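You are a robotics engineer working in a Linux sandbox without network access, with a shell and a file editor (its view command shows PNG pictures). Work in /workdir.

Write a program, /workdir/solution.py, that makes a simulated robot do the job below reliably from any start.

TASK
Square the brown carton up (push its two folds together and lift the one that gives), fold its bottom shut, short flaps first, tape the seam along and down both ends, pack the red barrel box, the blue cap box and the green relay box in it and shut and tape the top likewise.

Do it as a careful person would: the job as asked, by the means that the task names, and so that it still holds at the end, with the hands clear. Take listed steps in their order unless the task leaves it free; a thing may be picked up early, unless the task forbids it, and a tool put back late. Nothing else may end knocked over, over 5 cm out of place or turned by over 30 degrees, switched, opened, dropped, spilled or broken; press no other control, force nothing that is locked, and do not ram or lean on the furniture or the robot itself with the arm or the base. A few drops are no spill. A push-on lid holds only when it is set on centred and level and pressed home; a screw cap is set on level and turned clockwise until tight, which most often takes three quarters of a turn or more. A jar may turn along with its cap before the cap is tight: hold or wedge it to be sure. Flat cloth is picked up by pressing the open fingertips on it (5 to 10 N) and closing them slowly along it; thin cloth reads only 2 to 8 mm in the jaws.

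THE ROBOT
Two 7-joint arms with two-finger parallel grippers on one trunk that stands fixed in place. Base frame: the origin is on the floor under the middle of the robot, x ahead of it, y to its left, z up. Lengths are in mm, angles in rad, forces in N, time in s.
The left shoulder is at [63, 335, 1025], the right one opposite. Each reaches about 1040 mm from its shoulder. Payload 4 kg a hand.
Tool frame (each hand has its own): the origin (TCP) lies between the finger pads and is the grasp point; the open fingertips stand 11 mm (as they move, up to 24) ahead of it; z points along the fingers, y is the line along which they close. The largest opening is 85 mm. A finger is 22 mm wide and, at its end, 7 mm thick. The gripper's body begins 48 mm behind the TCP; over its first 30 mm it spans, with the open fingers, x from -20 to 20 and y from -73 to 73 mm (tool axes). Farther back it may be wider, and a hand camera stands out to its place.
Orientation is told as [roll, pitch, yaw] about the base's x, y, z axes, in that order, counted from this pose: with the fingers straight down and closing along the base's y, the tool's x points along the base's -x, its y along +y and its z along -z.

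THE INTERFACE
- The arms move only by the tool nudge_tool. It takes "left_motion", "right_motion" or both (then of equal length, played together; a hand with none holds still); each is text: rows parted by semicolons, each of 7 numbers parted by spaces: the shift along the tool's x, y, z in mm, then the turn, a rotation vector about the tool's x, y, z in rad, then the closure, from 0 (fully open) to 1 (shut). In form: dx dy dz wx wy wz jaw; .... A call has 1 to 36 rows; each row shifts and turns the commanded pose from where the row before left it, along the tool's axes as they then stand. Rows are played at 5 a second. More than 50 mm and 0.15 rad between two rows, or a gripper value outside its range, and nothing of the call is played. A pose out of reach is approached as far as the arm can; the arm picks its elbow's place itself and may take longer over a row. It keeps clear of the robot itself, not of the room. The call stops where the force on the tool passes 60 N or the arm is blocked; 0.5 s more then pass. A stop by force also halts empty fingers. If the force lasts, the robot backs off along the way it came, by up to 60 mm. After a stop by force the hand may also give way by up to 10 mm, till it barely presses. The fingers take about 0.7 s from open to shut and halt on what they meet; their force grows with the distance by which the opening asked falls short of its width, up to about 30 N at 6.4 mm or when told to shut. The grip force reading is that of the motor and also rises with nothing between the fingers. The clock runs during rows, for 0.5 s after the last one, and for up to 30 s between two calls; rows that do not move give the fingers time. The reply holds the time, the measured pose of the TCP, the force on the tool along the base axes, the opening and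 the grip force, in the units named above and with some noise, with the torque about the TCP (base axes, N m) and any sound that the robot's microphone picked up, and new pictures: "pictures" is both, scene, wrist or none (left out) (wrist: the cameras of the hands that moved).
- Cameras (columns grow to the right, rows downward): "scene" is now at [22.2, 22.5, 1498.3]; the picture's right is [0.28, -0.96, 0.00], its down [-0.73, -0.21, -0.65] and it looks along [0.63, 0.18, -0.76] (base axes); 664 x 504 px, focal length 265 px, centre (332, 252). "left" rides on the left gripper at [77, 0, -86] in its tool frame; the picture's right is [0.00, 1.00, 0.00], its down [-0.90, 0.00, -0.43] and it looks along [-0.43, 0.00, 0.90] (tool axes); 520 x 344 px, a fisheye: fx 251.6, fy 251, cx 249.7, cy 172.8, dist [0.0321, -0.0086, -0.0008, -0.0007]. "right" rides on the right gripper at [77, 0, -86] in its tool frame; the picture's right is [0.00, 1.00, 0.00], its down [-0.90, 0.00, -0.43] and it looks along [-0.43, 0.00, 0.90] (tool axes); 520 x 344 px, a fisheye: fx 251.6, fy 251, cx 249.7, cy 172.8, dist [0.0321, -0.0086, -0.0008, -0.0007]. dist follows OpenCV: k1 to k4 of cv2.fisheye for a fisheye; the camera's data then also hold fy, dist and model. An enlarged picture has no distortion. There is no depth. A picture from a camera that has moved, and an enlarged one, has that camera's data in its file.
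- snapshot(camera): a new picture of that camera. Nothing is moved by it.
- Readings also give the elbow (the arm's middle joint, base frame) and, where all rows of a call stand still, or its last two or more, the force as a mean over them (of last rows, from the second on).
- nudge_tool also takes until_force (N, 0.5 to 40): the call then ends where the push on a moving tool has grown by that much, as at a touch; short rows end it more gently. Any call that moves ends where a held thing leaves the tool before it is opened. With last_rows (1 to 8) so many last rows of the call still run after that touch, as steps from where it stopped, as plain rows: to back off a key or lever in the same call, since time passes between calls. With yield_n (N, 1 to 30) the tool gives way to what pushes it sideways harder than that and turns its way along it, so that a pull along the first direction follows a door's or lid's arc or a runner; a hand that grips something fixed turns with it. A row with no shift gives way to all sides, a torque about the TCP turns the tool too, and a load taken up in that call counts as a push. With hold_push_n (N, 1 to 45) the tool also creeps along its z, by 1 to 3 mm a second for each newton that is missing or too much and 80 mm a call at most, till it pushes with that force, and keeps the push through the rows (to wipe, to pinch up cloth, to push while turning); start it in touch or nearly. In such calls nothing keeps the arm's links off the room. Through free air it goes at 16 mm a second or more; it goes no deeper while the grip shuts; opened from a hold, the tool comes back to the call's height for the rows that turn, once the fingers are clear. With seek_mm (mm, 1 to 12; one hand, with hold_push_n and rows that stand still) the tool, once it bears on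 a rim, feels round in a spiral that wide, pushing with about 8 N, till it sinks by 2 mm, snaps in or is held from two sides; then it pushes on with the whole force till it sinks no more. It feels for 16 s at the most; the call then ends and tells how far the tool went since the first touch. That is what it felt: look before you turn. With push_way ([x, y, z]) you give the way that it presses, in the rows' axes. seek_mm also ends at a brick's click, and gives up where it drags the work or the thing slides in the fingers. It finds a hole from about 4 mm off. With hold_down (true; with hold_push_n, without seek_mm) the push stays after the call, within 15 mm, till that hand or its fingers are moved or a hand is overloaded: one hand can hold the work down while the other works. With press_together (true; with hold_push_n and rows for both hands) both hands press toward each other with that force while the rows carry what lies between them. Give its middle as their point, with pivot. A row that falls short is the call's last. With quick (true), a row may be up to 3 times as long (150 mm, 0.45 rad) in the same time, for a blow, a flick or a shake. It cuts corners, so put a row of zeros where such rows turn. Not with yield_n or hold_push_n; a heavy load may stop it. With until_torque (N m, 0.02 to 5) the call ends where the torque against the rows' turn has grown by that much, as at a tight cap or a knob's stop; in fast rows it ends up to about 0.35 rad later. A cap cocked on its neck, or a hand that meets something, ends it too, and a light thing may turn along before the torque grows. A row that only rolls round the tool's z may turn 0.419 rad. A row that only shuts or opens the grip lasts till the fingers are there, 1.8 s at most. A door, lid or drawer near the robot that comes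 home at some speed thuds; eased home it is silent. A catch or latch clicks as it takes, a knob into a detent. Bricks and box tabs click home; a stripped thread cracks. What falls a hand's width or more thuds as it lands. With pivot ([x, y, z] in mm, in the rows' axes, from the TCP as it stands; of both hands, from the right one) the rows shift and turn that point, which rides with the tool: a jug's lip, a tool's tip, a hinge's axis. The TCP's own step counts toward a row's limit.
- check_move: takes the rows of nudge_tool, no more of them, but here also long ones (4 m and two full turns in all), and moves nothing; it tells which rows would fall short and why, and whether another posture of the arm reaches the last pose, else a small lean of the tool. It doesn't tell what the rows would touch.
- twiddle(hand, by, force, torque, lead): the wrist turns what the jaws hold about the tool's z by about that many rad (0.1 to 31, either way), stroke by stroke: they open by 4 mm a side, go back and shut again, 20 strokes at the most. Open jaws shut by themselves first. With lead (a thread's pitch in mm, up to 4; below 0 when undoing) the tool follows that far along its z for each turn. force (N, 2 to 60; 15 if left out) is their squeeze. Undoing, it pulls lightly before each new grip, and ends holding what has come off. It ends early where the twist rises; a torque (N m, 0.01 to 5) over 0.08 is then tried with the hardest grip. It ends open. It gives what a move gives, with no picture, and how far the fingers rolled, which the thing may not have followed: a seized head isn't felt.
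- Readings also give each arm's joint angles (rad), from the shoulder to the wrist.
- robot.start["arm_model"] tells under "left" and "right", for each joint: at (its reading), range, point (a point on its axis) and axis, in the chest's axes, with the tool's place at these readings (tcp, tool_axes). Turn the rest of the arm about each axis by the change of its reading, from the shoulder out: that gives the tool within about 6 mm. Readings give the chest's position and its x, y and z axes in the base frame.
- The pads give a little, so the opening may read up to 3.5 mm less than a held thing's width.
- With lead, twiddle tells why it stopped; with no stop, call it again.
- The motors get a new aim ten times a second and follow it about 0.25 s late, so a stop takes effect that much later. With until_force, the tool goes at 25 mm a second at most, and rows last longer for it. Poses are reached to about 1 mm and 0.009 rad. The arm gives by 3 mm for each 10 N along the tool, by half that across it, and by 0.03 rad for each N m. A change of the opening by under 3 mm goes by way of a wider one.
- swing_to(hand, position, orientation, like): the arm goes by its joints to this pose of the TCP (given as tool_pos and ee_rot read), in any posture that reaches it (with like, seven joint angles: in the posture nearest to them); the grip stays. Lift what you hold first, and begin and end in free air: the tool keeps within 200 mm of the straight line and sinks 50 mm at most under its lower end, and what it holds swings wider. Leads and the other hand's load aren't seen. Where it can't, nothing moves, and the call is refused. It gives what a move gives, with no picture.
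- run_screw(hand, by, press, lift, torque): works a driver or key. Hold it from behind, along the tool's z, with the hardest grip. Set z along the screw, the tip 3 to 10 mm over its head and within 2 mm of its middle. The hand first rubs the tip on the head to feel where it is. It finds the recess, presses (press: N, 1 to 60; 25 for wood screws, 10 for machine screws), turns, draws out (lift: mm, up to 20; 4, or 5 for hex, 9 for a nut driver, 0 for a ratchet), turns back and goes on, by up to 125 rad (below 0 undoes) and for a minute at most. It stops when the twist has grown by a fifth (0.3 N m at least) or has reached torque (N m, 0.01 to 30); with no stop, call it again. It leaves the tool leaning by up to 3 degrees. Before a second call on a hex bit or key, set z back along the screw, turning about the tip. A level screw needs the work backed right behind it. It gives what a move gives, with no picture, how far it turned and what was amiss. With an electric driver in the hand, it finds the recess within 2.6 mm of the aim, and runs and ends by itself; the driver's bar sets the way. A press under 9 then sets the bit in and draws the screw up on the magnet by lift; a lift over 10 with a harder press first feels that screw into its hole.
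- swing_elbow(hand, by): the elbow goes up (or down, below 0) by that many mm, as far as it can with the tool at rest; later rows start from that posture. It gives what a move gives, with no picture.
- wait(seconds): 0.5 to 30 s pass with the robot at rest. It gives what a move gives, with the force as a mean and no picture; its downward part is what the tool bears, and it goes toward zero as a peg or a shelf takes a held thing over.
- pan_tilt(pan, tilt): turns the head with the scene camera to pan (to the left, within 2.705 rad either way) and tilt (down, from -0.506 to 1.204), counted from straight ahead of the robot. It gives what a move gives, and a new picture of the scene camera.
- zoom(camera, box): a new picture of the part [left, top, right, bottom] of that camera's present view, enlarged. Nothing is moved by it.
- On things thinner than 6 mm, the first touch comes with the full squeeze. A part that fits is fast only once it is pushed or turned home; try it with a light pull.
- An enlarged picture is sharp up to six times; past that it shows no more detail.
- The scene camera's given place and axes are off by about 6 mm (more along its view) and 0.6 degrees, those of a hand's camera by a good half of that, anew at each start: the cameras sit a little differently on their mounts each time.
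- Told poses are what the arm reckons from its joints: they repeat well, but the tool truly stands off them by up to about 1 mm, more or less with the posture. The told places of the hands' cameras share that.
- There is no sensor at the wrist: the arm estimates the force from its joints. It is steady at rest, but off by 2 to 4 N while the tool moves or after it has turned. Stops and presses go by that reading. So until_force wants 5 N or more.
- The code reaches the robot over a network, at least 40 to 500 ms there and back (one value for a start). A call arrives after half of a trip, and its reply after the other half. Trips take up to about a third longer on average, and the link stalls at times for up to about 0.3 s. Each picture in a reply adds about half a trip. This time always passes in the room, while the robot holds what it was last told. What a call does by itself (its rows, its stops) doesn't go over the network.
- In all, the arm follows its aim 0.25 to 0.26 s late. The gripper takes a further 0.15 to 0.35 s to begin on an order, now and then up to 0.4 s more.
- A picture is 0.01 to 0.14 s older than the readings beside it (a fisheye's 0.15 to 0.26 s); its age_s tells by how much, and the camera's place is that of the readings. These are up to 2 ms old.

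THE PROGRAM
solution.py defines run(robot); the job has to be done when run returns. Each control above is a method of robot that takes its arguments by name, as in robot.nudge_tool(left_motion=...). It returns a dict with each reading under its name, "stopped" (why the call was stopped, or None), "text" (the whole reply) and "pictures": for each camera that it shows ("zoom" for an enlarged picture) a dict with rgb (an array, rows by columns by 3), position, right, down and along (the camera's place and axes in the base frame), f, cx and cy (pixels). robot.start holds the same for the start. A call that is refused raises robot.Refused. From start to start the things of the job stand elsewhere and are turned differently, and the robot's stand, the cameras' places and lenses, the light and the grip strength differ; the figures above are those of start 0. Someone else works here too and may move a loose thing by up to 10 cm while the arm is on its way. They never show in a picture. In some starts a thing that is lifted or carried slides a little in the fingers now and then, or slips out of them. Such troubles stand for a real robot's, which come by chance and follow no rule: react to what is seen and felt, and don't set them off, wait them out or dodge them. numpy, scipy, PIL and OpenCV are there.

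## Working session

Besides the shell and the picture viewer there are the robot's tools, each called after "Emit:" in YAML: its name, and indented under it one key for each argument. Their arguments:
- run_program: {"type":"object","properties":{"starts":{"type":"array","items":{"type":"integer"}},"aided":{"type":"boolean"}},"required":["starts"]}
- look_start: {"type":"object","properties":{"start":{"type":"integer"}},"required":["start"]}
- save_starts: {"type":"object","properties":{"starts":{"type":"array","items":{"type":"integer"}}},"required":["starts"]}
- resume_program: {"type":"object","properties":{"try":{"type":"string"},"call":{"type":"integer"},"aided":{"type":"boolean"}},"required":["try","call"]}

Start 0 reads:
time_s: 0.0
left_tool_pos: [516.4, 356.4, 988.9]
left_ee_rot: [0.002, -0.002, 0.0]
left_wrist_force: [0.0, 0.0, 0.0]
left_ft_torque: [0.0, 0.0, 0.0]
left_width: 85.1
left_finger_force: 0.1
left_joint angles: [0.492, 0.482, 0.846, 1.564, -0.372, 1.264, -2.731]
left_elbow: [239.1, 241.9, 1395.1]
right_tool_pos: [375.9, -12.3, 1018.2]
right_ee_rot: [0.0, 0.002, -0.002]
right_wrist_force: [0.0, 0.0, 0.0]
right_ft_torque: [0.0, 0.0, 0.0]
right_width: 85.1
right_finger_force: 0.1
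right_joint angles: [0.766, 0.358, -0.026, 1.508, 0.009, 1.276, 2.347]
right_elbow: [169.9, -232.0, 1419.1]
chest position: [0.1, 0.2, 1024.8]
chest axes: [[1.0, -0.0002, 0.0], [0.0002, 1.0, 0.0], [0.0, 0.0, 1.0]]
head pan, tilt: [0.279, 0.862]
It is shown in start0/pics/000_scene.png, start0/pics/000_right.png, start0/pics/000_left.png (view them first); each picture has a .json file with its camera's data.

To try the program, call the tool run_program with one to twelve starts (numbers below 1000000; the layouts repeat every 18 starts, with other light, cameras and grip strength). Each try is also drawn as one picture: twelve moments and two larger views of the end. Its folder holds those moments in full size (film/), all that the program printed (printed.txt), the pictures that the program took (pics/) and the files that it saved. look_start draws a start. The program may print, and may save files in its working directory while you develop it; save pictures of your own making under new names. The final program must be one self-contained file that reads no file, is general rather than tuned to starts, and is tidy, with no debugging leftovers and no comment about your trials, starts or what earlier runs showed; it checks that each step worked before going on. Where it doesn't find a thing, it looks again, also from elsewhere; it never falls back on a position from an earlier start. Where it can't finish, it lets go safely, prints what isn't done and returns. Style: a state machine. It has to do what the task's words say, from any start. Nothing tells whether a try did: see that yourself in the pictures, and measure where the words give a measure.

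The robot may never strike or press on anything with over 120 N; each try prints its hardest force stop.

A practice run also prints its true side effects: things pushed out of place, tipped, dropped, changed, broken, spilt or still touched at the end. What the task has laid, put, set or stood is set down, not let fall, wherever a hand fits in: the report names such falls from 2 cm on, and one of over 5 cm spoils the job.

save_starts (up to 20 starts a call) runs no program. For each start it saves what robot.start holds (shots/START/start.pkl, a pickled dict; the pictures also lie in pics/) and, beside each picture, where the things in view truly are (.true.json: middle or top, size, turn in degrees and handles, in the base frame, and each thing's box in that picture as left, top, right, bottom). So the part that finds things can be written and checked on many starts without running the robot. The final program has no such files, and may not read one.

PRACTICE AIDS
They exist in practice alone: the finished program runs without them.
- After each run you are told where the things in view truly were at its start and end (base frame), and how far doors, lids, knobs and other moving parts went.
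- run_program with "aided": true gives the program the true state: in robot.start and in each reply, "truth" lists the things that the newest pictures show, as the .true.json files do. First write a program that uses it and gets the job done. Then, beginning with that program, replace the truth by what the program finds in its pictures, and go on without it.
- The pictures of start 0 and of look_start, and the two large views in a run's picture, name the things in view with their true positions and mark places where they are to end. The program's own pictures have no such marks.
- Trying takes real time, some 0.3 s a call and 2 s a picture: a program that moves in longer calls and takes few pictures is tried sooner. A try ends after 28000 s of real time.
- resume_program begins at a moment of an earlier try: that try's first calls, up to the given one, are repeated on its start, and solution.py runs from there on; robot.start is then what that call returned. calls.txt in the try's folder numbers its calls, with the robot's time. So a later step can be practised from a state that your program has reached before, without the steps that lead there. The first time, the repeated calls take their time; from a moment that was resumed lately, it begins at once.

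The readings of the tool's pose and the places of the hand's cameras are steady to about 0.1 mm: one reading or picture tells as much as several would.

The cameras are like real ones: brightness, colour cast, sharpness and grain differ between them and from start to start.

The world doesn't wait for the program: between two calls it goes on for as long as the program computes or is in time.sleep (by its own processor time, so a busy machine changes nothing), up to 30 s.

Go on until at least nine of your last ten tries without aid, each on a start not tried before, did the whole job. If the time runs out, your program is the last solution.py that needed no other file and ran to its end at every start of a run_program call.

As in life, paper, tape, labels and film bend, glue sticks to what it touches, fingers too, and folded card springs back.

```bash
cd /workdir; ls -laR . | head -50; cat start0/pics/*.json; nproc; free -g; python3 -c "import cv2, scipy, numpy, sys; print(cv2.__version__, scipy.__version__, numpy.__version__, sys.version)"
```

```text
.:
total 16
drwxr-xr-x  4 agent agent 4096 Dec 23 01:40 .
drwxr-xr-x 22 root  root  4096 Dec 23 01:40 ..
drwxr-xr-x  2 agent agent 4096 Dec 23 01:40 pics
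drwxr-xr-x  3 agent agent 4096 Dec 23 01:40 start0

./pics:
total 8
drwxr-xr-x 2 agent agent 4096 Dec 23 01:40 .
drwxr-xr-x 4 agent agent 4096 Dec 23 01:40 ..

./start0:
total 12
drwxr-xr-x 3 agent agent 4096 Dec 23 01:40 .
drwxr-xr-x 4 agent agent 4096 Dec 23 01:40 ..
drwxr-xr-x 2 agent agent 4096 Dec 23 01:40 pics

./start0/pics:
total 936
drwxr-xr-x 2 agent agent   4096 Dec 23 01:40 .
drwxr-xr-x 3 agent agent   4096 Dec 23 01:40 ..
-rw-r--r-- 1 agent agent    272 Jan  1  1970 000_left.json
-rw-r--r-- 1 agent agent 282486 Jan  1  1970 000_left.png
-rw-r--r-- 1 agent agent    268 Jan  1  1970 000_right.json
-rw-r--r-- 1 agent agent 263530 Jan  1  1970 000_right.png
-rw-r--r-- 1 agent agent    192 Jan  1  1970 000_scene.json
-rw-r--r-- 1 agent agent 386707 Jan  1  1970 000_scene.png
{"position": [439.5, 356.8, 1074.5], "right": [-0.0005, 1.0, 0.0018], "down": [0.9012, -0.0002, 0.4334], "along": [0.4334, 0.0018, -0.9012], "f": 251.6, "cx": 249.7, "cy": 172.8, "fy": 251.0, "dist": [0.0321, -0.0086, -0.0008, -0.0007], "model": "fisheye", "age_s": 0.219}{"position": [298.5, -12.7, 1104.5], "right": [0.0008, 1.0, 0.0015], "down": [0.9024, -0.0014, 0.431], "along": [0.431, 0.001, -0.9024], "f": 251.6, "cx": 249.7, "cy": 172.8, "fy": 251.0, "dist": [0.0321, -0.0086, -0.0008, -0.0007], "model": "fisheye", "age_s": 0.242}{"position": [22.2, 22.5, 1498.3], "right": [0.2761, -0.9611, 0.0], "down": [-0.73, -0.2097, -0.6505], "along": [0.6252, 0.1796, -0.7595], "f": 265.3, "cx": 332.0, "cy": 252.0, "age_s": 0.036}2
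               total        used        free      shared  buff/cache   available
Mem:               3           0           3           0           0           3
Swap:              0           0           0
4.12.0 1.16.1 2.3.5 3.13.15 (main, Aug  5 2026, 12:25:43) [GCC 15.3.0]
```

View /workdir/start0/pics/000_scene.png

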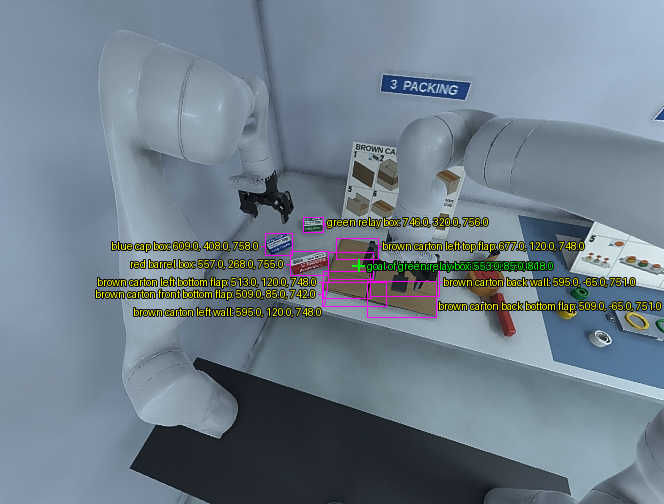

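View /workdir/start0/pics/000_right.png

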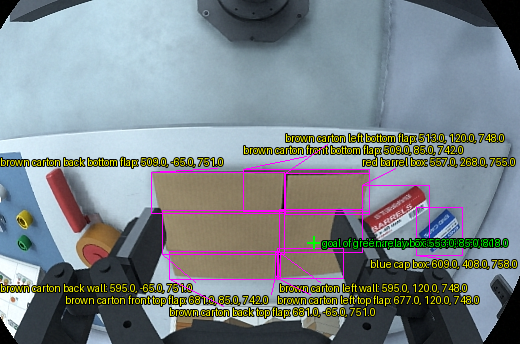

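View /workdir/start0/pics/000_left.png

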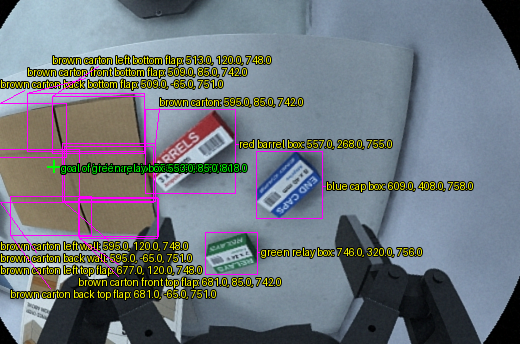

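Emit:
save_starts:
  starts: [0,1,2,3,4,5,6,7,8,9,10,11,12,13,14,15,16,17]

```text
shots/0: start.pkl, pics/000_scene.true.json, pics/000_right.true.json, pics/000_left.true.json
shots/1: start.pkl, pics/000_scene.true.json, pics/000_right.true.json, pics/000_left.true.json
shots/2: start.pkl, pics/000_scene.true.json, pics/000_right.true.json, pics/000_left.true.json
shots/3: start.pkl, pics/000_scene.true.json, pics/000_right.true.json, pics/000_left.true.json
shots/4: start.pkl, pics/000_scene.true.json, pics/000_right.true.json, pics/000_left.true.json
shots/5: start.pkl, pics/000_scene.true.json, pics/000_right.true.json, pics/000_left.true.json
shots/6: start.pkl, pics/000_scene.true.json, pics/000_right.true.json, pics/000_left.true.json
shots/7: start.pkl, pics/000_scene.true.json, pics/000_right.true.json, pics/000_left.true.json
shots/8: start.pkl, pics/000_scene.true.json, pics/000_right.true.json, pics/000_left.true.json
shots/9: start.pkl, pics/000_scene.true.json, pics/000_right.true.json, pics/000_left.true.json
shots/10: start.pkl, pics/000_scene.true.json, pics/000_right.true.json, pics/000_left.true.json
shots/11: start.pkl, pics/000_scene.true.json, pics/000_right.true.json, pics/000_left.true.json
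shots/12: start.pkl, pics/000_scene.true.json, pics/000_right.true.json, pics/000_left.true.json
shots/13: start.pkl, pics/000_scene.true.json, pics/000_right.true.json, pics/000_left.true.json
shots/14: start.pkl, pics/000_scene.true.json, pics/000_right.true.json, pics/000_left.true.json
shots/15: start.pkl, pics/000_scene.true.json, pics/000_right.true.json, pics/000_left.true.json
shots/16: start.pkl, pics/000_scene.true.json, pics/000_right.true.json, pics/000_left.true.json
shots/17: start.pkl, pics/000_scene.true.json, pics/000_right.true.json, pics/000_left.true.json
```

Emit:
look_start:
  start: 0

```text
time_s: 0.0
left_tool_pos: [516.4, 356.4, 988.9]
left_ee_rot: [0.002, -0.002, 0.0]
left_wrist_force: [0.0, 0.0, 0.0]
left_ft_torque: [0.0, 0.0, 0.0]
left_width: 85.1
left_finger_force: 0.1
left_joint angles: [0.492, 0.482, 0.846, 1.564, -0.372, 1.264, -2.731]
left_elbow: [239.1, 241.9, 1395.1]
right_tool_pos: [375.9, -12.3, 1018.2]
right_ee_rot: [0.0, 0.002, -0.002]
right_wrist_force: [0.0, 0.0, 0.0]
right_ft_torque: [0.0, 0.0, 0.0]
right_width: 85.1
right_finger_force: 0.1
right_joint angles: [0.766, 0.358, -0.026, 1.508, 0.009, 1.276, 2.347]
right_elbow: [169.9, -232.0, 1419.1]
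chest position: [0.1, 0.2, 1024.8]
chest axes: [[1.0, -0.0002, 0.0], [0.0002, 1.0, 0.0], [0.0, 0.0, 1.0]]
head pan, tilt: [0.279, 0.862]
pictures: runs/002_start0/pics/000_scene.png, runs/002_start0/pics/000_right.png, runs/002_start0/pics/000_left.png
```

```bash
cd /workdir; ls -R shots/0 runs; cat shots/0/pics/000_scene.true.json; echo; python3 -c "
import pickle
d=pickle.load(open('shots/0/start.pkl','rb'))
for k,v in d.items():
    if k!='pictures': print(k, v)
"
```

```text
runs:
002_start0

runs/002_start0:
pics

runs/002_start0/pics:
000_left.json
000_left.png
000_right.json
000_right.png
000_scene.json
000_scene.png

shots/0:
pics
start.pkl

shots/0/pics:
000_left.json
000_left.png
000_left.true.json
000_right.json
000_right.png
000_right.true.json
000_scene.json
000_scene.png
000_scene.true.json
{"time_s": 0.0, "things": [{"name": "brown carton", "centre": [595.0, 85.0, 742.0], "size": [220.0, 96.0, 4.0], "yaw": -90.0, "tilt": 0, "foot_top_z": [740.0, 743.0]}, {"name": "red barrel box", "centre": [557.0, 268.0, 755.0], "size": [128.0, 45.0, 30.0], "yaw": 126.0, "tilt": 0, "foot_top_z": [740.0, 770.0], "box": [290, 251, 328, 275]}, {"name": "brown carton inside", "top": [553.0, 85.0, 818.0], "size": [208.0, 138.0], "yaw": -90.0}, {"name": "blue cap box", "centre": [609.0, 408.0, 758.0], "size": [86.0, 45.0, 36.0], "yaw": -42.0, "tilt": 0, "foot_top_z": [740.0, 776.0], "box": [265, 233, 292, 255]}, {"name": "green relay box", "centre": [746.0, 320.0, 756.0], "size": [76.0, 46.0, 33.0], "yaw": -67.0, "tilt": 0, "foot_top_z": [740.0, 773.0], "box": [303, 217, 323, 232]}, {"name": "brown carton back bottom flap", "centre": [509.0, -65.0, 751.0], "handles": [[479.0, -101.0, 751.0]], "moves": "turns", "axis": [0.0, -1.0, 0.0], "pivot": [547.0, -65.0, 751.0], "now":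 0.0, "shut_open": [90.0, 0.0], "box": [367, 281, 436, 317]}, {"name": "brown carton front bottom flap", "centre": [509.0, 85.0, 742.0], "handles": [[479.0, 121.0, 742.0]], "moves": "turns", "axis": [0.0, 1.0, 0.0], "pivot": [547.0, 85.0, 742.0], "now": 0.0, "shut_open": [90.0, 0.0], "box": [322, 282, 386, 306]}, {"name": "brown carton left bottom flap", "centre": [513.0, 120.0, 748.0], "handles": [[483.0, 96.0, 749.0]], "moves": "turns", "axis": [0.0, -1.0, 0.03], "pivot": [551.0, 120.0, 748.0], "now": 0.0, "shut_open": [90.0, 0.0], "box": [323, 271, 370, 298]}, {"name": "brown carton left wall", "centre": [595.0, 120.0, 748.0], "moves": "turns", "axis": [-1.0, 0.0, 0.0], "pivot": [595.0, 45.0, 749.0], "now": 2.0, "shut_open": [90.0, 0.0], "box": [328, 252, 373, 279]}, {"name": "brown carton back wall", "centre": [595.0, -65.0, 751.0], "moves": "turns", "axis": [-1.0, 0.0, 0.0], "pivot": [595.0, -175.0, 749.0], "now": 178.0, "shut_open": [90.0, 0.0], "box": [370, 267, 439, 296]}, {"name": "brown carton left top flap", "centre": [677.0, 120.0, 748.0], "handles": [[707.0, 120.0, 748.0]], "moves": "turns", "axis": [0.0, 1.0, -0.03], "pivot": [639.0, 120.0, 748.0], "now": 0.0, "shut_open": [90.0, 0.0], "box": [336, 238, 378, 259]}, {"name": "brown carton front top flap", "centre": [681.0, 85.0, 742.0], "handles": [[711.0, 85.0, 742.0]], "moves": "turns", "axis": [0.0, -1.0, 0.0], "pivot": [643.0, 85.0, 742.0], "now": 0.0, "shut_open": [90.0, 0.0]}, {"name": "brown carton back top flap", "centre": [681.0, -65.0, 751.0], "handles": [[711.0, -65.0, 751.0]], "moves": "turns", "axis": [0.0, 1.0, 0.0], "pivot": [643.0, -65.0, 751.0], "now": 0.0, "shut_open": [90.0, 0.0]}]}
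stopped None
text time_s: 0.0
left_tool_pos: [516.4, 356.4, 988.9]
left_ee_rot: [0.002, -0.002, 0.0]
left_wrist_force: [0.0, 0.0, 0.0]
left_ft_torque: [0.0, 0.0, 0.0]
left_width: 85.1
left_finger_force: 0.1
left_joint angles: [0.492, 0.482, 0.846, 1.564, -0.372, 1.264, -2.731]
left_elbow: [239.1, 241.9, 1395.1]
right_tool_pos: [375.9, -12.3, 1018.2]
right_ee_rot: [0.0, 0.002, -0.002]
right_wrist_force: [0.0, 0.0, 0.0]
right_ft_torque: [0.0, 0.0, 0.0]
right_width: 85.1
right_finger_force: 0.1
right_joint angles: [0.766, 0.358, -0.026, 1.508, 0.009, 1.276, 2.347]
right_elbow: [169.9, -232.0, 1419.1]
chest position: [0.1, 0.2, 1024.8]
chest axes: [[1.0, -0.0002, 0.0], [0.0002, 1.0, 0.0], [0.0, 0.0, 1.0]]
head pan, tilt: [0.279, 0.862]
time_s 0.0
left_tool_pos [516.4, 356.4, 988.9]
left_ee_rot [0.002, -0.002, 0.0]
left_wrist_force [0.0, 0.0, 0.0]
left_ft_torque [0.0, 0.0, 0.0]
left_width 85.1
left_finger_force 0.1
left_joint angles [0.492, 0.482, 0.846, 1.564, -0.372, 1.264, -2.731]
left_elbow [239.1, 241.9, 1395.1]
right_tool_pos [375.9, -12.3, 1018.2]
right_ee_rot [0.0, 0.002, -0.002]
right_wrist_force [0.0, 0.0, 0.0]
right_ft_torque [0.0, 0.0, 0.0]
right_width 85.1
right_finger_force 0.1
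right_joint angles [0.766, 0.358, -0.026, 1.508, 0.009, 1.276, 2.347]
right_elbow [169.9, -232.0, 1419.1]
chest position [0.1, 0.2, 1024.8]
chest axes [[1.0, -0.0002, 0.0], [0.0002, 1.0, 0.0], [0.0, 0.0, 1.0]]
head pan, tilt [0.279, 0.862]
arm_model {'left': {'at': [0.49253, 0.48206, 0.84631, 1.56399, -0.37176, 1.26327, -2.73179], 'range': [[-3.05433, 3.05433], [-2.19911, 2.19911], [-3.05433, 3.05433], [0.03491, 2.53073], [-3.05433, 3.05433], [-2.04204, 2.04204], [-3.05433, 3.05433]], 'point': [[60.0, 330.0, -128.4], [62.5, 334.7, 0.0], [151.5, 294.2, 186.4], [239.1, 242.4, 370.6], [423.1, 316.1, 305.6], [515.8, 356.2, 273.7], [516.0, 356.3, 106.3]], 'axis': [[0.0, 0.0, -1.0], [0.4728, 0.8812, 0.0], [0.4084, -0.2192, 0.8861], [-0.2714, 0.8977, 0.3471], [0.8743, 0.3807, -0.3012], [-0.3991, 0.9169, 0.0008], [0.0011, 0.0014, -1.0]], 'slides': [False, False, False, False, False, False, False], 'tcp': [516.2, 356.5, -35.8], 'tool_axes': [[-1.0, -0.0006, -0.0011], [-0.0007, 1.0, 0.0014], [0.0011, 0.0014, -1.0]]}, 'right': {'at': [0.76568, 0.35832, -0.02653, 1.50727, 0.00803, 1.27636, 2.34799], 'range': [[-3.05433, 3.05433], [-2.19911, 2.19911], [-3.05433, 3.05433], [0.03491, 2.53073], [-3.05433, 3.05433], [-2.04204, 2.04204], [-3.05433, 3.05433]], 'point': [[60.0, -330.0, -128.4], [63.7, -333.9, 0.0], [121.3, -287.3, 197.0], [170.0, -231.7, 394.1], [305.4, -85.1, 333.6], [376.3, -12.7, 302.8], [376.0, -12.5, 135.4]], 'axis': [[0.0, 0.0, 1.0], [-0.693, 0.7209, 0.0], [-0.2528, -0.2431, -0.9365], [-0.7107, 0.7034, 0.0093], [-0.6712, -0.682, 0.2905], [-0.7124, 0.7018, 0.0016], [0.0014, -0.0008, 1.0]], 'slides': [False, False, False, False, False, False, False], 'tcp': [375.8, -12.3, -6.7], 'tool_axes': [[-1.0, 0.0008, 0.0014], [0.0008, 1.0, 0.0008], [-0.0014, 0.0008, -1.0]]}}
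```

```bash
cd /workdir; python3 -c "
import json,pickle
for s in range(18):
    T={}
    for c in ['scene','left','right']:
        for t in json.load(open(f'shots/{s}/pics/000_{c}.true.json'))['things']: T[t['name']]=t
    d=pickle.load(open(f'shots/{s}/start.pkl','rb'))
    print('==',s,d['left_tool_pos'],d['right_tool_pos'],d['chest position'],d['head pan, tilt'])
    for n,t in T.items():
        if 'flap' in n: continue
        print('   ',n,{k:v for k,v in t.items() if k in('centre','top','size','yaw','pivot','now','foot_top_z')})
"
python3 -c "
from PIL import Image
for k in range(2):
    W=Image.new('RGB',(664*3,504*3))
    for i in range(9):
        W.paste(Image.open(f'/workdir/shots/{k*9+i}/pics/000_scene.png'),((i%3)*664,(i//3)*504))
    W.save(f'/workdir/pics/m{k}.png')
"
```

```text
== 0 [516.4, 356.4, 988.9] [375.9, -12.3, 1018.2] [0.1, 0.2, 1024.8] [0.279, 0.862]
    brown carton {'centre': [595.0, 85.0, 742.0], 'size': [220.0, 96.0, 4.0], 'yaw': -90.0, 'foot_top_z': [740.0, 743.0]}
    red barrel box {'centre': [557.0, 268.0, 755.0], 'size': [128.0, 45.0, 30.0], 'yaw': 126.0, 'foot_top_z': [740.0, 770.0]}
    brown carton inside {'top': [553.0, 85.0, 818.0], 'size': [208.0, 138.0], 'yaw': -90.0}
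    blue cap box {'centre': [609.0, 408.0, 758.0], 'size': [86.0, 45.0, 36.0], 'yaw': -42.0, 'foot_top_z': [740.0, 776.0]}
    green relay box {'centre': [746.0, 320.0, 756.0], 'size': [76.0, 46.0, 33.0], 'yaw': -67.0, 'foot_top_z': [740.0, 773.0]}
    brown carton left wall {'centre': [595.0, 120.0, 748.0], 'pivot': [595.0, 45.0, 749.0], 'now': 2.0}
    brown carton back wall {'centre': [595.0, -65.0, 751.0], 'pivot': [595.0, -175.0, 749.0], 'now': 178.0}
== 1 [435.4, 451.1, 1083.3] [373.6, -38.8, 1060.9] [0.1, 0.1, 1024.8] [0.433, 0.922]
    brown carton {'centre': [529.0, 109.0, 742.0], 'size': [220.0, 96.0, 4.0], 'yaw': -77.0, 'foot_top_z': [740.0, 743.0]}
    red barrel box {'centre': [394.0, 294.0, 755.0], 'size': [128.0, 45.0, 30.0], 'yaw': 75.0, 'foot_top_z': [740.0, 770.0]}
    brown carton inside {'top': [488.0, 100.0, 818.0], 'size': [208.0, 138.0], 'yaw': -77.0}
    blue cap box {'centre': [565.0, 398.0, 758.0], 'size': [86.0, 45.0, 36.0], 'yaw': -170.0, 'foot_top_z': [740.0, 776.0]}
    green relay box {'centre': [695.0, 322.0, 756.0], 'size': [76.0, 46.0, 33.0], 'yaw': 142.0, 'foot_top_z': [740.0, 773.0]}
    brown carton back wall {'centre': [562.0, -37.0, 751.0], 'pivot': [587.0, -144.0, 749.0], 'now': 178.0}
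    brown carton left wall {'centre': [521.0, 143.0, 748.0], 'pivot': [538.0, 70.0, 749.0], 'now': 2.0}
== 2 [491.0, 389.8, 979.8] [538.0, -77.8, 984.0] [0.0, 0.1, 1025.0] [0.209, 0.878]
    brown carton {'centre': [609.0, 67.0, 742.0], 'size': [220.0, 96.0, 4.0], 'yaw': -90.0, 'foot_top_z': [740.0, 743.0]}
    red barrel box {'centre': [492.0, 369.0, 755.0], 'size': [128.0, 45.0, 30.0], 'yaw': 170.0, 'foot_top_z': [740.0, 770.0]}
    brown carton inside {'top': [566.0, 67.0, 818.0], 'size': [208.0, 138.0], 'yaw': -90.0}
    blue cap box {'centre': [788.0, 323.0, 758.0], 'size': [86.0, 45.0, 36.0], 'yaw': -32.0, 'foot_top_z': [740.0, 776.0]}
    green relay box {'centre': [647.0, 330.0, 756.0], 'size': [76.0, 46.0, 33.0], 'yaw': 145.0, 'foot_top_z': [740.0, 773.0]}
    brown carton back wall {'centre': [607.0, -83.0, 751.0], 'pivot': [606.0, -193.0, 749.0], 'now': 178.0}
    brown carton left wall {'centre': [609.0, 102.0, 748.0], 'pivot': [608.0, 27.0, 749.0], 'now': 2.0}
    red tape gun {'centre': [609.0, -331.0, 769.0], 'size': [307.0, 125.0, 58.0], 'yaw': 10.0, 'foot_top_z': [740.0, 798.0]}
    leaflet {'centre': [919.0, 10.0, 873.0], 'size': [420.0, 193.0, 265.0], 'yaw': -90.0, 'foot_top_z': [740.0, 1005.0]}
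== 3 [476.0, 263.4, 1041.6] [532.4, -109.8, 1008.3] [0.1, -0.1, 1024.8] [0.274, 0.93]
    brown carton {'centre': [538.0, 5.0, 742.0], 'size': [220.0, 96.0, 4.0], 'yaw': -93.0, 'foot_top_z': [740.0, 743.0]}
    red barrel box {'centre': [413.0, 304.0, 755.0], 'size': [128.0, 45.0, 30.0], 'yaw': -98.0, 'foot_top_z': [740.0, 770.0]}
    brown carton inside {'top': [496.0, 7.0, 818.0], 'size': [208.0, 138.0], 'yaw': -93.0}
    blue cap box {'centre': [616.0, 315.0, 758.0], 'size': [86.0, 45.0, 36.0], 'yaw': 71.0, 'foot_top_z': [740.0, 776.0]}
    green relay box {'centre': [580.0, 183.0, 756.0], 'size': [76.0, 46.0, 33.0], 'yaw': -177.0, 'foot_top_z': [740.0, 773.0]}
    brown carton back wall {'centre': [530.0, -145.0, 751.0], 'pivot': [525.0, -255.0, 749.0], 'now': 178.0}
    brown carton left wall {'centre': [540.0, 40.0, 748.0], 'pivot': [536.0, -35.0, 749.0], 'now': 2.0}
    leaflet {'centre': [857.0, -103.0, 873.0], 'size': [420.0, 193.0, 265.0], 'yaw': -84.0, 'foot_top_z': [740.0, 1005.0]}
    red tape gun {'centre': [559.0, -431.0, 769.0], 'size': [307.0, 125.0, 58.0], 'yaw': 10.0, 'foot_top_z': [740.0, 798.0]}
== 4 [533.2, 342.8, 988.4] [527.2, -130.5, 1022.1] [-0.0, -0.1, 1024.7] [0.096, 0.955]
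    brown carton {'centre': [535.0, 33.0, 742.0], 'size': [220.0, 96.0, 4.0], 'yaw': -113.0, 'foot_top_z': [740.0, 743.0]}
    red barrel box {'centre': [441.0, 229.0, 755.0], 'size': [128.0, 45.0, 30.0], 'yaw': 166.0, 'foot_top_z': [740.0, 770.0]}
    brown carton inside {'top': [496.0, 50.0, 818.0], 'size': [208.0, 138.0], 'yaw': -113.0}
    blue cap box {'centre': [605.0, 215.0, 758.0], 'size': [86.0, 45.0, 36.0], 'yaw': 99.0, 'foot_top_z': [740.0, 776.0]}
    green relay box {'centre': [744.0, 297.0, 756.0], 'size': [76.0, 46.0, 33.0], 'yaw': -71.0, 'foot_top_z': [740.0, 773.0]}
    brown carton back wall {'centre': [477.0, -104.0, 751.0], 'pivot': [433.0, -206.0, 749.0], 'now': 178.0}
    brown carton left wall {'centre': [549.0, 66.0, 748.0], 'pivot': [520.0, -3.0, 749.0], 'now': 2.0}
    leaflet {'centre': [840.0, -31.0, 873.0], 'size': [420.0, 193.0, 265.0], 'yaw': -83.0, 'foot_top_z': [740.0, 1005.0]}
    red tape gun {'centre': [559.0, -431.0, 769.0], 'size': [307.0, 125.0, 58.0], 'yaw': 10.0, 'foot_top_z': [740.0, 798.0]}
== 5 [485.0, 245.9, 1005.1] [521.2, -154.1, 1019.2] [-0.2, 0.2, 1025.0] [0.316, 1.082]
    brown carton {'centre': [495.0, -15.0, 742.0], 'size': [220.0, 96.0, 4.0], 'yaw': -90.0, 'foot_top_z': [740.0, 743.0]}
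    red barrel box {'centre': [408.0, 259.0, 755.0], 'size': [128.0, 45.0, 30.0], 'yaw': 60.0, 'foot_top_z': [740.0, 770.0]}
    brown carton inside {'top': [453.0, -15.0, 818.0], 'size': [208.0, 138.0], 'yaw': -90.0}
    blue cap box {'centre': [473.0, 152.0, 758.0], 'size': [86.0, 45.0, 36.0], 'yaw': 174.0, 'foot_top_z': [740.0, 776.0]}
    green relay box {'centre': [650.0, 190.0, 756.0], 'size': [76.0, 46.0, 33.0], 'yaw': -86.0, 'foot_top_z': [740.0, 773.0]}
    brown carton back wall {'centre': [495.0, -165.0, 751.0], 'pivot': [495.0, -275.0, 749.0], 'now': 178.0}
    brown carton left wall {'centre': [495.0, 20.0, 748.0], 'pivot': [495.0, -55.0, 749.0], 'now': 2.0}
    leaflet {'centre': [819.0, -90.0, 873.0], 'size': [420.0, 193.0, 265.0], 'yaw': -90.0, 'foot_top_z': [740.0, 1005.0]}
    red tape gun {'centre': [509.0, -431.0, 769.0], 'size': [307.0, 125.0, 58.0], 'yaw': 10.0, 'foot_top_z': [740.0, 798.0]}
== 6 [464.6, 281.8, 1034.2] [449.1, -97.0, 1066.2] [0.0, -0.0, 1024.6] [0.213, 0.927]
    brown carton {'centre': [587.0, 12.0, 742.0], 'size': [220.0, 96.0, 4.0], 'yaw': -73.0, 'foot_top_z': [740.0, 743.0]}
    red barrel box {'centre': [417.0, 188.0, 755.0], 'size': [128.0, 45.0, 30.0], 'yaw': -97.0, 'foot_top_z': [740.0, 770.0]}
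    brown carton inside {'top': [547.0, -1.0, 818.0], 'size': [208.0, 138.0], 'yaw': -73.0}
    blue cap box {'centre': [542.0, 264.0, 758.0], 'size': [86.0, 45.0, 36.0], 'yaw': 111.0, 'foot_top_z': [740.0, 776.0]}
    green relay box {'centre': [701.0, 217.0, 756.0], 'size': [76.0, 46.0, 33.0], 'yaw': 92.0, 'foot_top_z': [740.0, 773.0]}
    brown carton back wall {'centre': [632.0, -131.0, 751.0], 'pivot': [664.0, -236.0, 749.0], 'now': 178.0}
    brown carton left wall {'centre': [576.0, 45.0, 748.0], 'pivot': [599.0, -26.0, 749.0], 'now': 2.0}
    red tape gun {'centre': [559.0, -381.0, 769.0], 'size': [307.0, 125.0, 58.0], 'yaw': 10.0, 'foot_top_z': [740.0, 798.0]}
== 7 [488.0, 237.5, 1062.1] [515.9, -170.1, 1035.1] [0.1, -0.2, 1024.6] [0.225, 0.937]
    brown carton {'centre': [490.0, -68.0, 742.0], 'size': [220.0, 96.0, 4.0], 'yaw': -98.0, 'foot_top_z': [740.0, 743.0]}
    red barrel box {'centre': [333.0, 208.0, 755.0], 'size': [128.0, 45.0, 30.0], 'yaw': 59.0, 'foot_top_z': [740.0, 770.0]}
    brown carton inside {'top': [448.0, -62.0, 818.0], 'size': [208.0, 138.0], 'yaw': -98.0}
    blue cap box {'centre': [597.0, 111.0, 758.0], 'size': [86.0, 45.0, 36.0], 'yaw': -18.0, 'foot_top_z': [740.0, 776.0]}
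    green relay box {'centre': [452.0, 251.0, 756.0], 'size': [76.0, 46.0, 33.0], 'yaw': -124.0, 'foot_top_z': [740.0, 773.0]}
    brown carton back wall {'centre': [469.0, -216.0, 751.0], 'pivot': [455.0, -325.0, 749.0], 'now': 178.0}
    brown carton left wall {'centre': [494.0, -33.0, 748.0], 'pivot': [484.0, -107.0, 749.0], 'now': 2.0}
    leaflet {'centre': [791.0, -39.0, 873.0], 'size': [420.0, 193.0, 265.0], 'yaw': -85.0, 'foot_top_z': [740.0, 1005.0]}
    red tape gun {'centre': [459.0, -431.0, 769.0], 'size': [307.0, 125.0, 58.0], 'yaw': 10.0, 'foot_top_z': [740.0, 798.0]}
== 8 [438.9, 320.9, 1071.9] [375.5, -6.3, 1082.3] [-0.1, -0.1, 1024.9] [0.335, 0.984]
    red barrel box {'centre': [365.0, 296.0, 755.0], 'size': [128.0, 45.0, 30.0], 'yaw': 135.0, 'foot_top_z': [740.0, 770.0]}
    brown carton inside {'top': [488.0, 69.0, 818.0], 'size': [208.0, 138.0], 'yaw': -117.0}
    blue cap box {'centre': [455.0, 422.0, 758.0], 'size': [86.0, 45.0, 36.0], 'yaw': -97.0, 'foot_top_z': [740.0, 776.0]}
    green relay box {'centre': [561.0, 238.0, 756.0], 'size': [76.0, 46.0, 33.0], 'yaw': 43.0, 'foot_top_z': [740.0, 773.0]}
    brown carton back wall {'centre': [457.0, -84.0, 751.0], 'pivot': [407.0, -182.0, 749.0], 'now': 178.0}
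    brown carton left wall {'centre': [542.0, 81.0, 748.0], 'pivot': [507.0, 14.0, 749.0], 'now': 2.0}
== 9 [531.6, 332.9, 1012.8] [529.3, -119.6, 1000.8] [-0.0, 0.1, 1024.8] [0.209, 0.887]
    brown carton {'centre': [551.0, 53.0, 742.0], 'size': [220.0, 96.0, 4.0], 'yaw': -79.0, 'foot_top_z': [740.0, 743.0]}
    red barrel box {'centre': [478.0, 290.0, 755.0], 'size': [128.0, 45.0, 30.0], 'yaw': 69.0, 'foot_top_z': [740.0, 770.0]}
    brown carton inside {'top': [510.0, 45.0, 818.0], 'size': [208.0, 138.0], 'yaw': -79.0}
    blue cap box {'centre': [631.0, 294.0, 758.0], 'size': [86.0, 45.0, 36.0], 'yaw': 142.0, 'foot_top_z': [740.0, 776.0]}
    green relay box {'centre': [708.0, 152.0, 756.0], 'size': [76.0, 46.0, 33.0], 'yaw': 85.0, 'foot_top_z': [740.0, 773.0]}
    brown carton back wall {'centre': [579.0, -94.0, 751.0], 'pivot': [600.0, -202.0, 749.0], 'now': 178.0}
    brown carton left wall {'centre': [545.0, 88.0, 748.0], 'pivot': [559.0, 14.0, 749.0], 'now': 2.0}
    red tape gun {'centre': [559.0, -431.0, 769.0], 'size': [307.0, 125.0, 58.0], 'yaw': 10.0, 'foot_top_z': [740.0, 798.0]}
    leaflet {'centre': [905.0, 26.0, 873.0], 'size': [420.0, 193.0, 265.0], 'yaw': -82.0, 'foot_top_z': [740.0, 1005.0]}
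== 10 [475.2, 263.0, 1074.5] [515.5, -170.3, 1043.2] [-0.3, -0.1, 1024.7] [0.178, 0.904]
    brown carton {'centre': [626.0, -5.0, 742.0], 'size': [220.0, 96.0, 4.0], 'yaw': -75.0, 'foot_top_z': [740.0, 743.0]}
    red barrel box {'centre': [527.0, 199.0, 755.0], 'size': [128.0, 45.0, 30.0], 'yaw': -140.0, 'foot_top_z': [740.0, 770.0]}
    brown carton inside {'top': [586.0, -16.0, 818.0], 'size': [208.0, 138.0], 'yaw': -75.0}
    blue cap box {'centre': [683.0, 193.0, 758.0], 'size': [86.0, 45.0, 36.0], 'yaw': 76.0, 'foot_top_z': [740.0, 776.0]}
    green relay box {'centre': [681.0, 364.0, 756.0], 'size': [76.0, 46.0, 33.0], 'yaw': 117.0, 'foot_top_z': [740.0, 773.0]}
    brown carton back wall {'centre': [666.0, -149.0, 751.0], 'pivot': [696.0, -255.0, 749.0], 'now': 178.0}
    brown carton left wall {'centre': [617.0, 29.0, 748.0], 'pivot': [637.0, -43.0, 749.0], 'now': 2.0}
    red tape gun {'centre': [659.0, -381.0, 769.0], 'size': [307.0, 125.0, 58.0], 'yaw': 10.0, 'foot_top_z': [740.0, 798.0]}
== 11 [436.3, 432.8, 1081.8] [538.2, -74.8, 1016.2] [-0.0, 0.1, 1024.9] [0.351, 0.925]
    brown carton {'centre': [575.0, 83.0, 742.0], 'size': [220.0, 96.0, 4.0], 'yaw': -88.0, 'foot_top_z': [740.0, 743.0]}
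    red barrel box {'centre': [414.0, 363.0, 755.0], 'size': [128.0, 45.0, 30.0], 'yaw': 124.0, 'foot_top_z': [740.0, 770.0]}
    brown carton inside {'top': [533.0, 82.0, 818.0], 'size': [208.0, 138.0], 'yaw': -88.0}
    blue cap box {'centre': [538.0, 273.0, 758.0], 'size': [86.0, 45.0, 36.0], 'yaw': -45.0, 'foot_top_z': [740.0, 776.0]}
    green relay box {'centre': [631.0, 390.0, 756.0], 'size': [76.0, 46.0, 33.0], 'yaw': 80.0, 'foot_top_z': [740.0, 773.0]}
    brown carton back wall {'centre': [580.0, -67.0, 751.0], 'pivot': [583.0, -177.0, 749.0], 'now': 178.0}
    brown carton left wall {'centre': [574.0, 118.0, 748.0], 'pivot': [577.0, 43.0, 749.0], 'now': 2.0}
    red tape gun {'centre': [559.0, -331.0, 769.0], 'size': [307.0, 125.0, 58.0], 'yaw': 10.0, 'foot_top_z': [740.0, 798.0]}
    leaflet {'centre': [864.0, -58.0, 873.0], 'size': [420.0, 193.0, 265.0], 'yaw': -87.0, 'foot_top_z': [740.0, 1005.0]}
== 12 [461.9, 287.0, 1074.9] [530.6, -116.6, 993.3] [-0.0, -0.0, 1024.9] [0.311, 0.937]
    brown carton {'centre': [543.0, -37.0, 742.0], 'size': [220.0, 96.0, 4.0], 'yaw': -82.0, 'foot_top_z': [740.0, 743.0]}
    red barrel box {'centre': [487.0, 283.0, 755.0], 'size': [128.0, 45.0, 30.0], 'yaw': 91.0, 'foot_top_z': [740.0, 770.0]}
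    brown carton inside {'top': [502.0, -43.0, 818.0], 'size': [208.0, 138.0], 'yaw': -82.0}
    blue cap box {'centre': [633.0, 301.0, 758.0], 'size': [86.0, 45.0, 36.0], 'yaw': -160.0, 'foot_top_z': [740.0, 776.0]}
    green relay box {'centre': [591.0, 153.0, 756.0], 'size': [76.0, 46.0, 33.0], 'yaw': -147.0, 'foot_top_z': [740.0, 773.0]}
    brown carton back wall {'centre': [563.0, -186.0, 751.0], 'pivot': [578.0, -295.0, 749.0], 'now': 178.0}
    brown carton left wall {'centre': [539.0, -2.0, 748.0], 'pivot': [549.0, -77.0, 749.0], 'now': 2.0}
    red tape gun {'centre': [559.0, -431.0, 769.0], 'size': [307.0, 125.0, 58.0], 'yaw': 10.0, 'foot_top_z': [740.0, 798.0]}
    leaflet {'centre': [915.0, -79.0, 873.0], 'size': [420.0, 193.0, 265.0], 'yaw': -88.0, 'foot_top_z': [740.0, 1005.0]}
== 13 [481.5, 252.1, 991.6] [449.6, -96.4, 1041.9] [-0.0, -0.1, 1024.8] [0.271, 0.935]
    brown carton {'centre': [537.0, -40.0, 742.0], 'size': [220.0, 96.0, 4.0], 'yaw': -83.0, 'foot_top_z': [740.0, 743.0]}
    red barrel box {'centre': [618.0, 138.0, 755.0], 'size': [128.0, 45.0, 30.0], 'yaw': 4.0, 'foot_top_z': [740.0, 770.0]}
    brown carton inside {'top': [495.0, -45.0, 818.0], 'size': [208.0, 138.0], 'yaw': -83.0}
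    blue cap box {'centre': [691.0, 259.0, 758.0], 'size': [86.0, 45.0, 36.0], 'yaw': 36.0, 'foot_top_z': [740.0, 776.0]}
    green relay box {'centre': [572.0, 396.0, 756.0], 'size': [76.0, 46.0, 33.0], 'yaw': 120.0, 'foot_top_z': [740.0, 773.0]}
    brown carton left wall {'centre': [533.0, -5.0, 748.0], 'pivot': [542.0, -79.0, 749.0], 'now': 2.0}
    brown carton back wall {'centre': [557.0, -189.0, 751.0], 'pivot': [571.0, -298.0, 749.0], 'now': 178.0}
    red tape gun {'centre': [559.0, -381.0, 769.0], 'size': [307.0, 125.0, 58.0], 'yaw': 10.0, 'foot_top_z': [740.0, 798.0]}
== 14 [463.8, 283.3, 1047.5] [525.2, -137.8, 985.4] [-0.2, 0.1, 1024.9] [0.232, 0.983]
    brown carton {'centre': [458.0, -50.0, 742.0], 'size': [220.0, 96.0, 4.0], 'yaw': -99.0, 'foot_top_z': [740.0, 743.0]}
    red barrel box {'centre': [501.0, 179.0, 755.0], 'size': [128.0, 45.0, 30.0], 'yaw': 8.0, 'foot_top_z': [740.0, 770.0]}
    brown carton inside {'top': [417.0, -44.0, 818.0], 'size': [208.0, 138.0], 'yaw': -99.0}
    blue cap box {'centre': [470.0, 330.0, 758.0], 'size': [86.0, 45.0, 36.0], 'yaw': 57.0, 'foot_top_z': [740.0, 776.0]}
    green relay box {'centre': [652.0, 195.0, 756.0], 'size': [76.0, 46.0, 33.0], 'yaw': 164.0, 'foot_top_z': [740.0, 773.0]}
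    brown carton back wall {'centre': [435.0, -198.0, 751.0], 'pivot': [417.0, -307.0, 749.0], 'now': 178.0}
    brown carton left wall {'centre': [464.0, -16.0, 748.0], 'pivot': [452.0, -90.0, 749.0], 'now': 2.0}
    leaflet {'centre': [772.0, -105.0, 873.0], 'size': [420.0, 193.0, 265.0], 'yaw': -86.0, 'foot_top_z': [740.0, 1005.0]}
    red tape gun {'centre': [459.0, -431.0, 769.0], 'size': [307.0, 125.0, 58.0], 'yaw': 10.0, 'foot_top_z': [740.0, 798.0]}
== 15 [540.9, 318.5, 997.5] [448.7, -100.7, 1062.0] [-0.1, 0.1, 1024.8] [0.506, 0.963]
    brown carton {'centre': [580.0, 37.0, 742.0], 'size': [220.0, 96.0, 4.0], 'yaw': -104.0, 'foot_top_z': [740.0, 743.0]}
    red barrel box {'centre': [504.0, 275.0, 755.0], 'size': [128.0, 45.0, 30.0], 'yaw': -138.0, 'foot_top_z': [740.0, 770.0]}
    brown carton inside {'top': [539.0, 47.0, 818.0], 'size': [208.0, 138.0], 'yaw': -104.0}
    blue cap box {'centre': [727.0, 192.0, 758.0], 'size': [86.0, 45.0, 36.0], 'yaw': -81.0, 'foot_top_z': [740.0, 776.0]}
    green relay box {'centre': [621.0, 336.0, 756.0], 'size': [76.0, 46.0, 33.0], 'yaw': 100.0, 'foot_top_z': [740.0, 773.0]}
    brown carton back wall {'centre': [543.0, -108.0, 751.0], 'pivot': [516.0, -215.0, 749.0], 'now': 178.0}
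    brown carton left wall {'centre': [589.0, 71.0, 748.0], 'pivot': [570.0, -2.0, 749.0], 'now': 2.0}
== 16 [498.9, 379.8, 1049.4] [457.5, -44.6, 987.2] [-0.1, -0.1, 1024.6] [0.272, 0.941]
    brown carton {'centre': [531.0, 34.0, 742.0], 'size': [220.0, 96.0, 4.0], 'yaw': -111.0, 'foot_top_z': [740.0, 743.0]}
    red barrel box {'centre': [466.0, 266.0, 755.0], 'size': [128.0, 45.0, 30.0], 'yaw': 100.0, 'foot_top_z': [740.0, 770.0]}
    brown carton inside {'top': [492.0, 49.0, 818.0], 'size': [208.0, 138.0], 'yaw': -111.0}
    blue cap box {'centre': [579.0, 229.0, 758.0], 'size': [86.0, 45.0, 36.0], 'yaw': -95.0, 'foot_top_z': [740.0, 776.0]}
    green relay box {'centre': [692.0, 207.0, 756.0], 'size': [76.0, 46.0, 33.0], 'yaw': -34.0, 'foot_top_z': [740.0, 773.0]}
    brown carton back wall {'centre': [478.0, -106.0, 751.0], 'pivot': [438.0, -208.0, 749.0], 'now': 178.0}
    brown carton left wall {'centre': [544.0, 67.0, 748.0], 'pivot': [517.0, -3.0, 749.0], 'now': 2.0}
    leaflet {'centre': [862.0, -48.0, 873.0], 'size': [420.0, 193.0, 265.0], 'yaw': -87.0, 'foot_top_z': [740.0, 1005.0]}
== 17 [484.1, 319.6, 1062.5] [522.3, -151.0, 1025.5] [-0.1, 0.0, 1024.9] [0.192, 0.922]
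    brown carton {'centre': [586.0, -57.0, 742.0], 'size': [220.0, 96.0, 4.0], 'yaw': -106.0, 'foot_top_z': [740.0, 743.0]}
    red barrel box {'centre': [476.0, 281.0, 755.0], 'size': [128.0, 45.0, 30.0], 'yaw': 37.0, 'foot_top_z': [740.0, 770.0]}
    brown carton inside {'top': [545.0, -46.0, 818.0], 'size': [208.0, 138.0], 'yaw': -106.0}
    blue cap box {'centre': [609.0, 271.0, 758.0], 'size': [86.0, 45.0, 36.0], 'yaw': 152.0, 'foot_top_z': [740.0, 776.0]}
    green relay box {'centre': [622.0, 111.0, 756.0], 'size': [76.0, 46.0, 33.0], 'yaw': 76.0, 'foot_top_z': [740.0, 773.0]}
    brown carton back wall {'centre': [545.0, -202.0, 751.0], 'pivot': [516.0, -308.0, 749.0], 'now': 178.0}
    brown carton left wall {'centre': [595.0, -24.0, 748.0], 'pivot': [575.0, -96.0, 749.0], 'now': 2.0}
    red tape gun {'centre': [559.0, -431.0, 769.0], 'size': [307.0, 125.0, 58.0], 'yaw': 10.0, 'foot_top_z': [740.0, 798.0]}
    leaflet {'centre': [869.0, -90.0, 873.0], 'size': [420.0, 193.0, 265.0], 'yaw': -90.0, 'foot_top_z': [740.0, 1005.0]}
```

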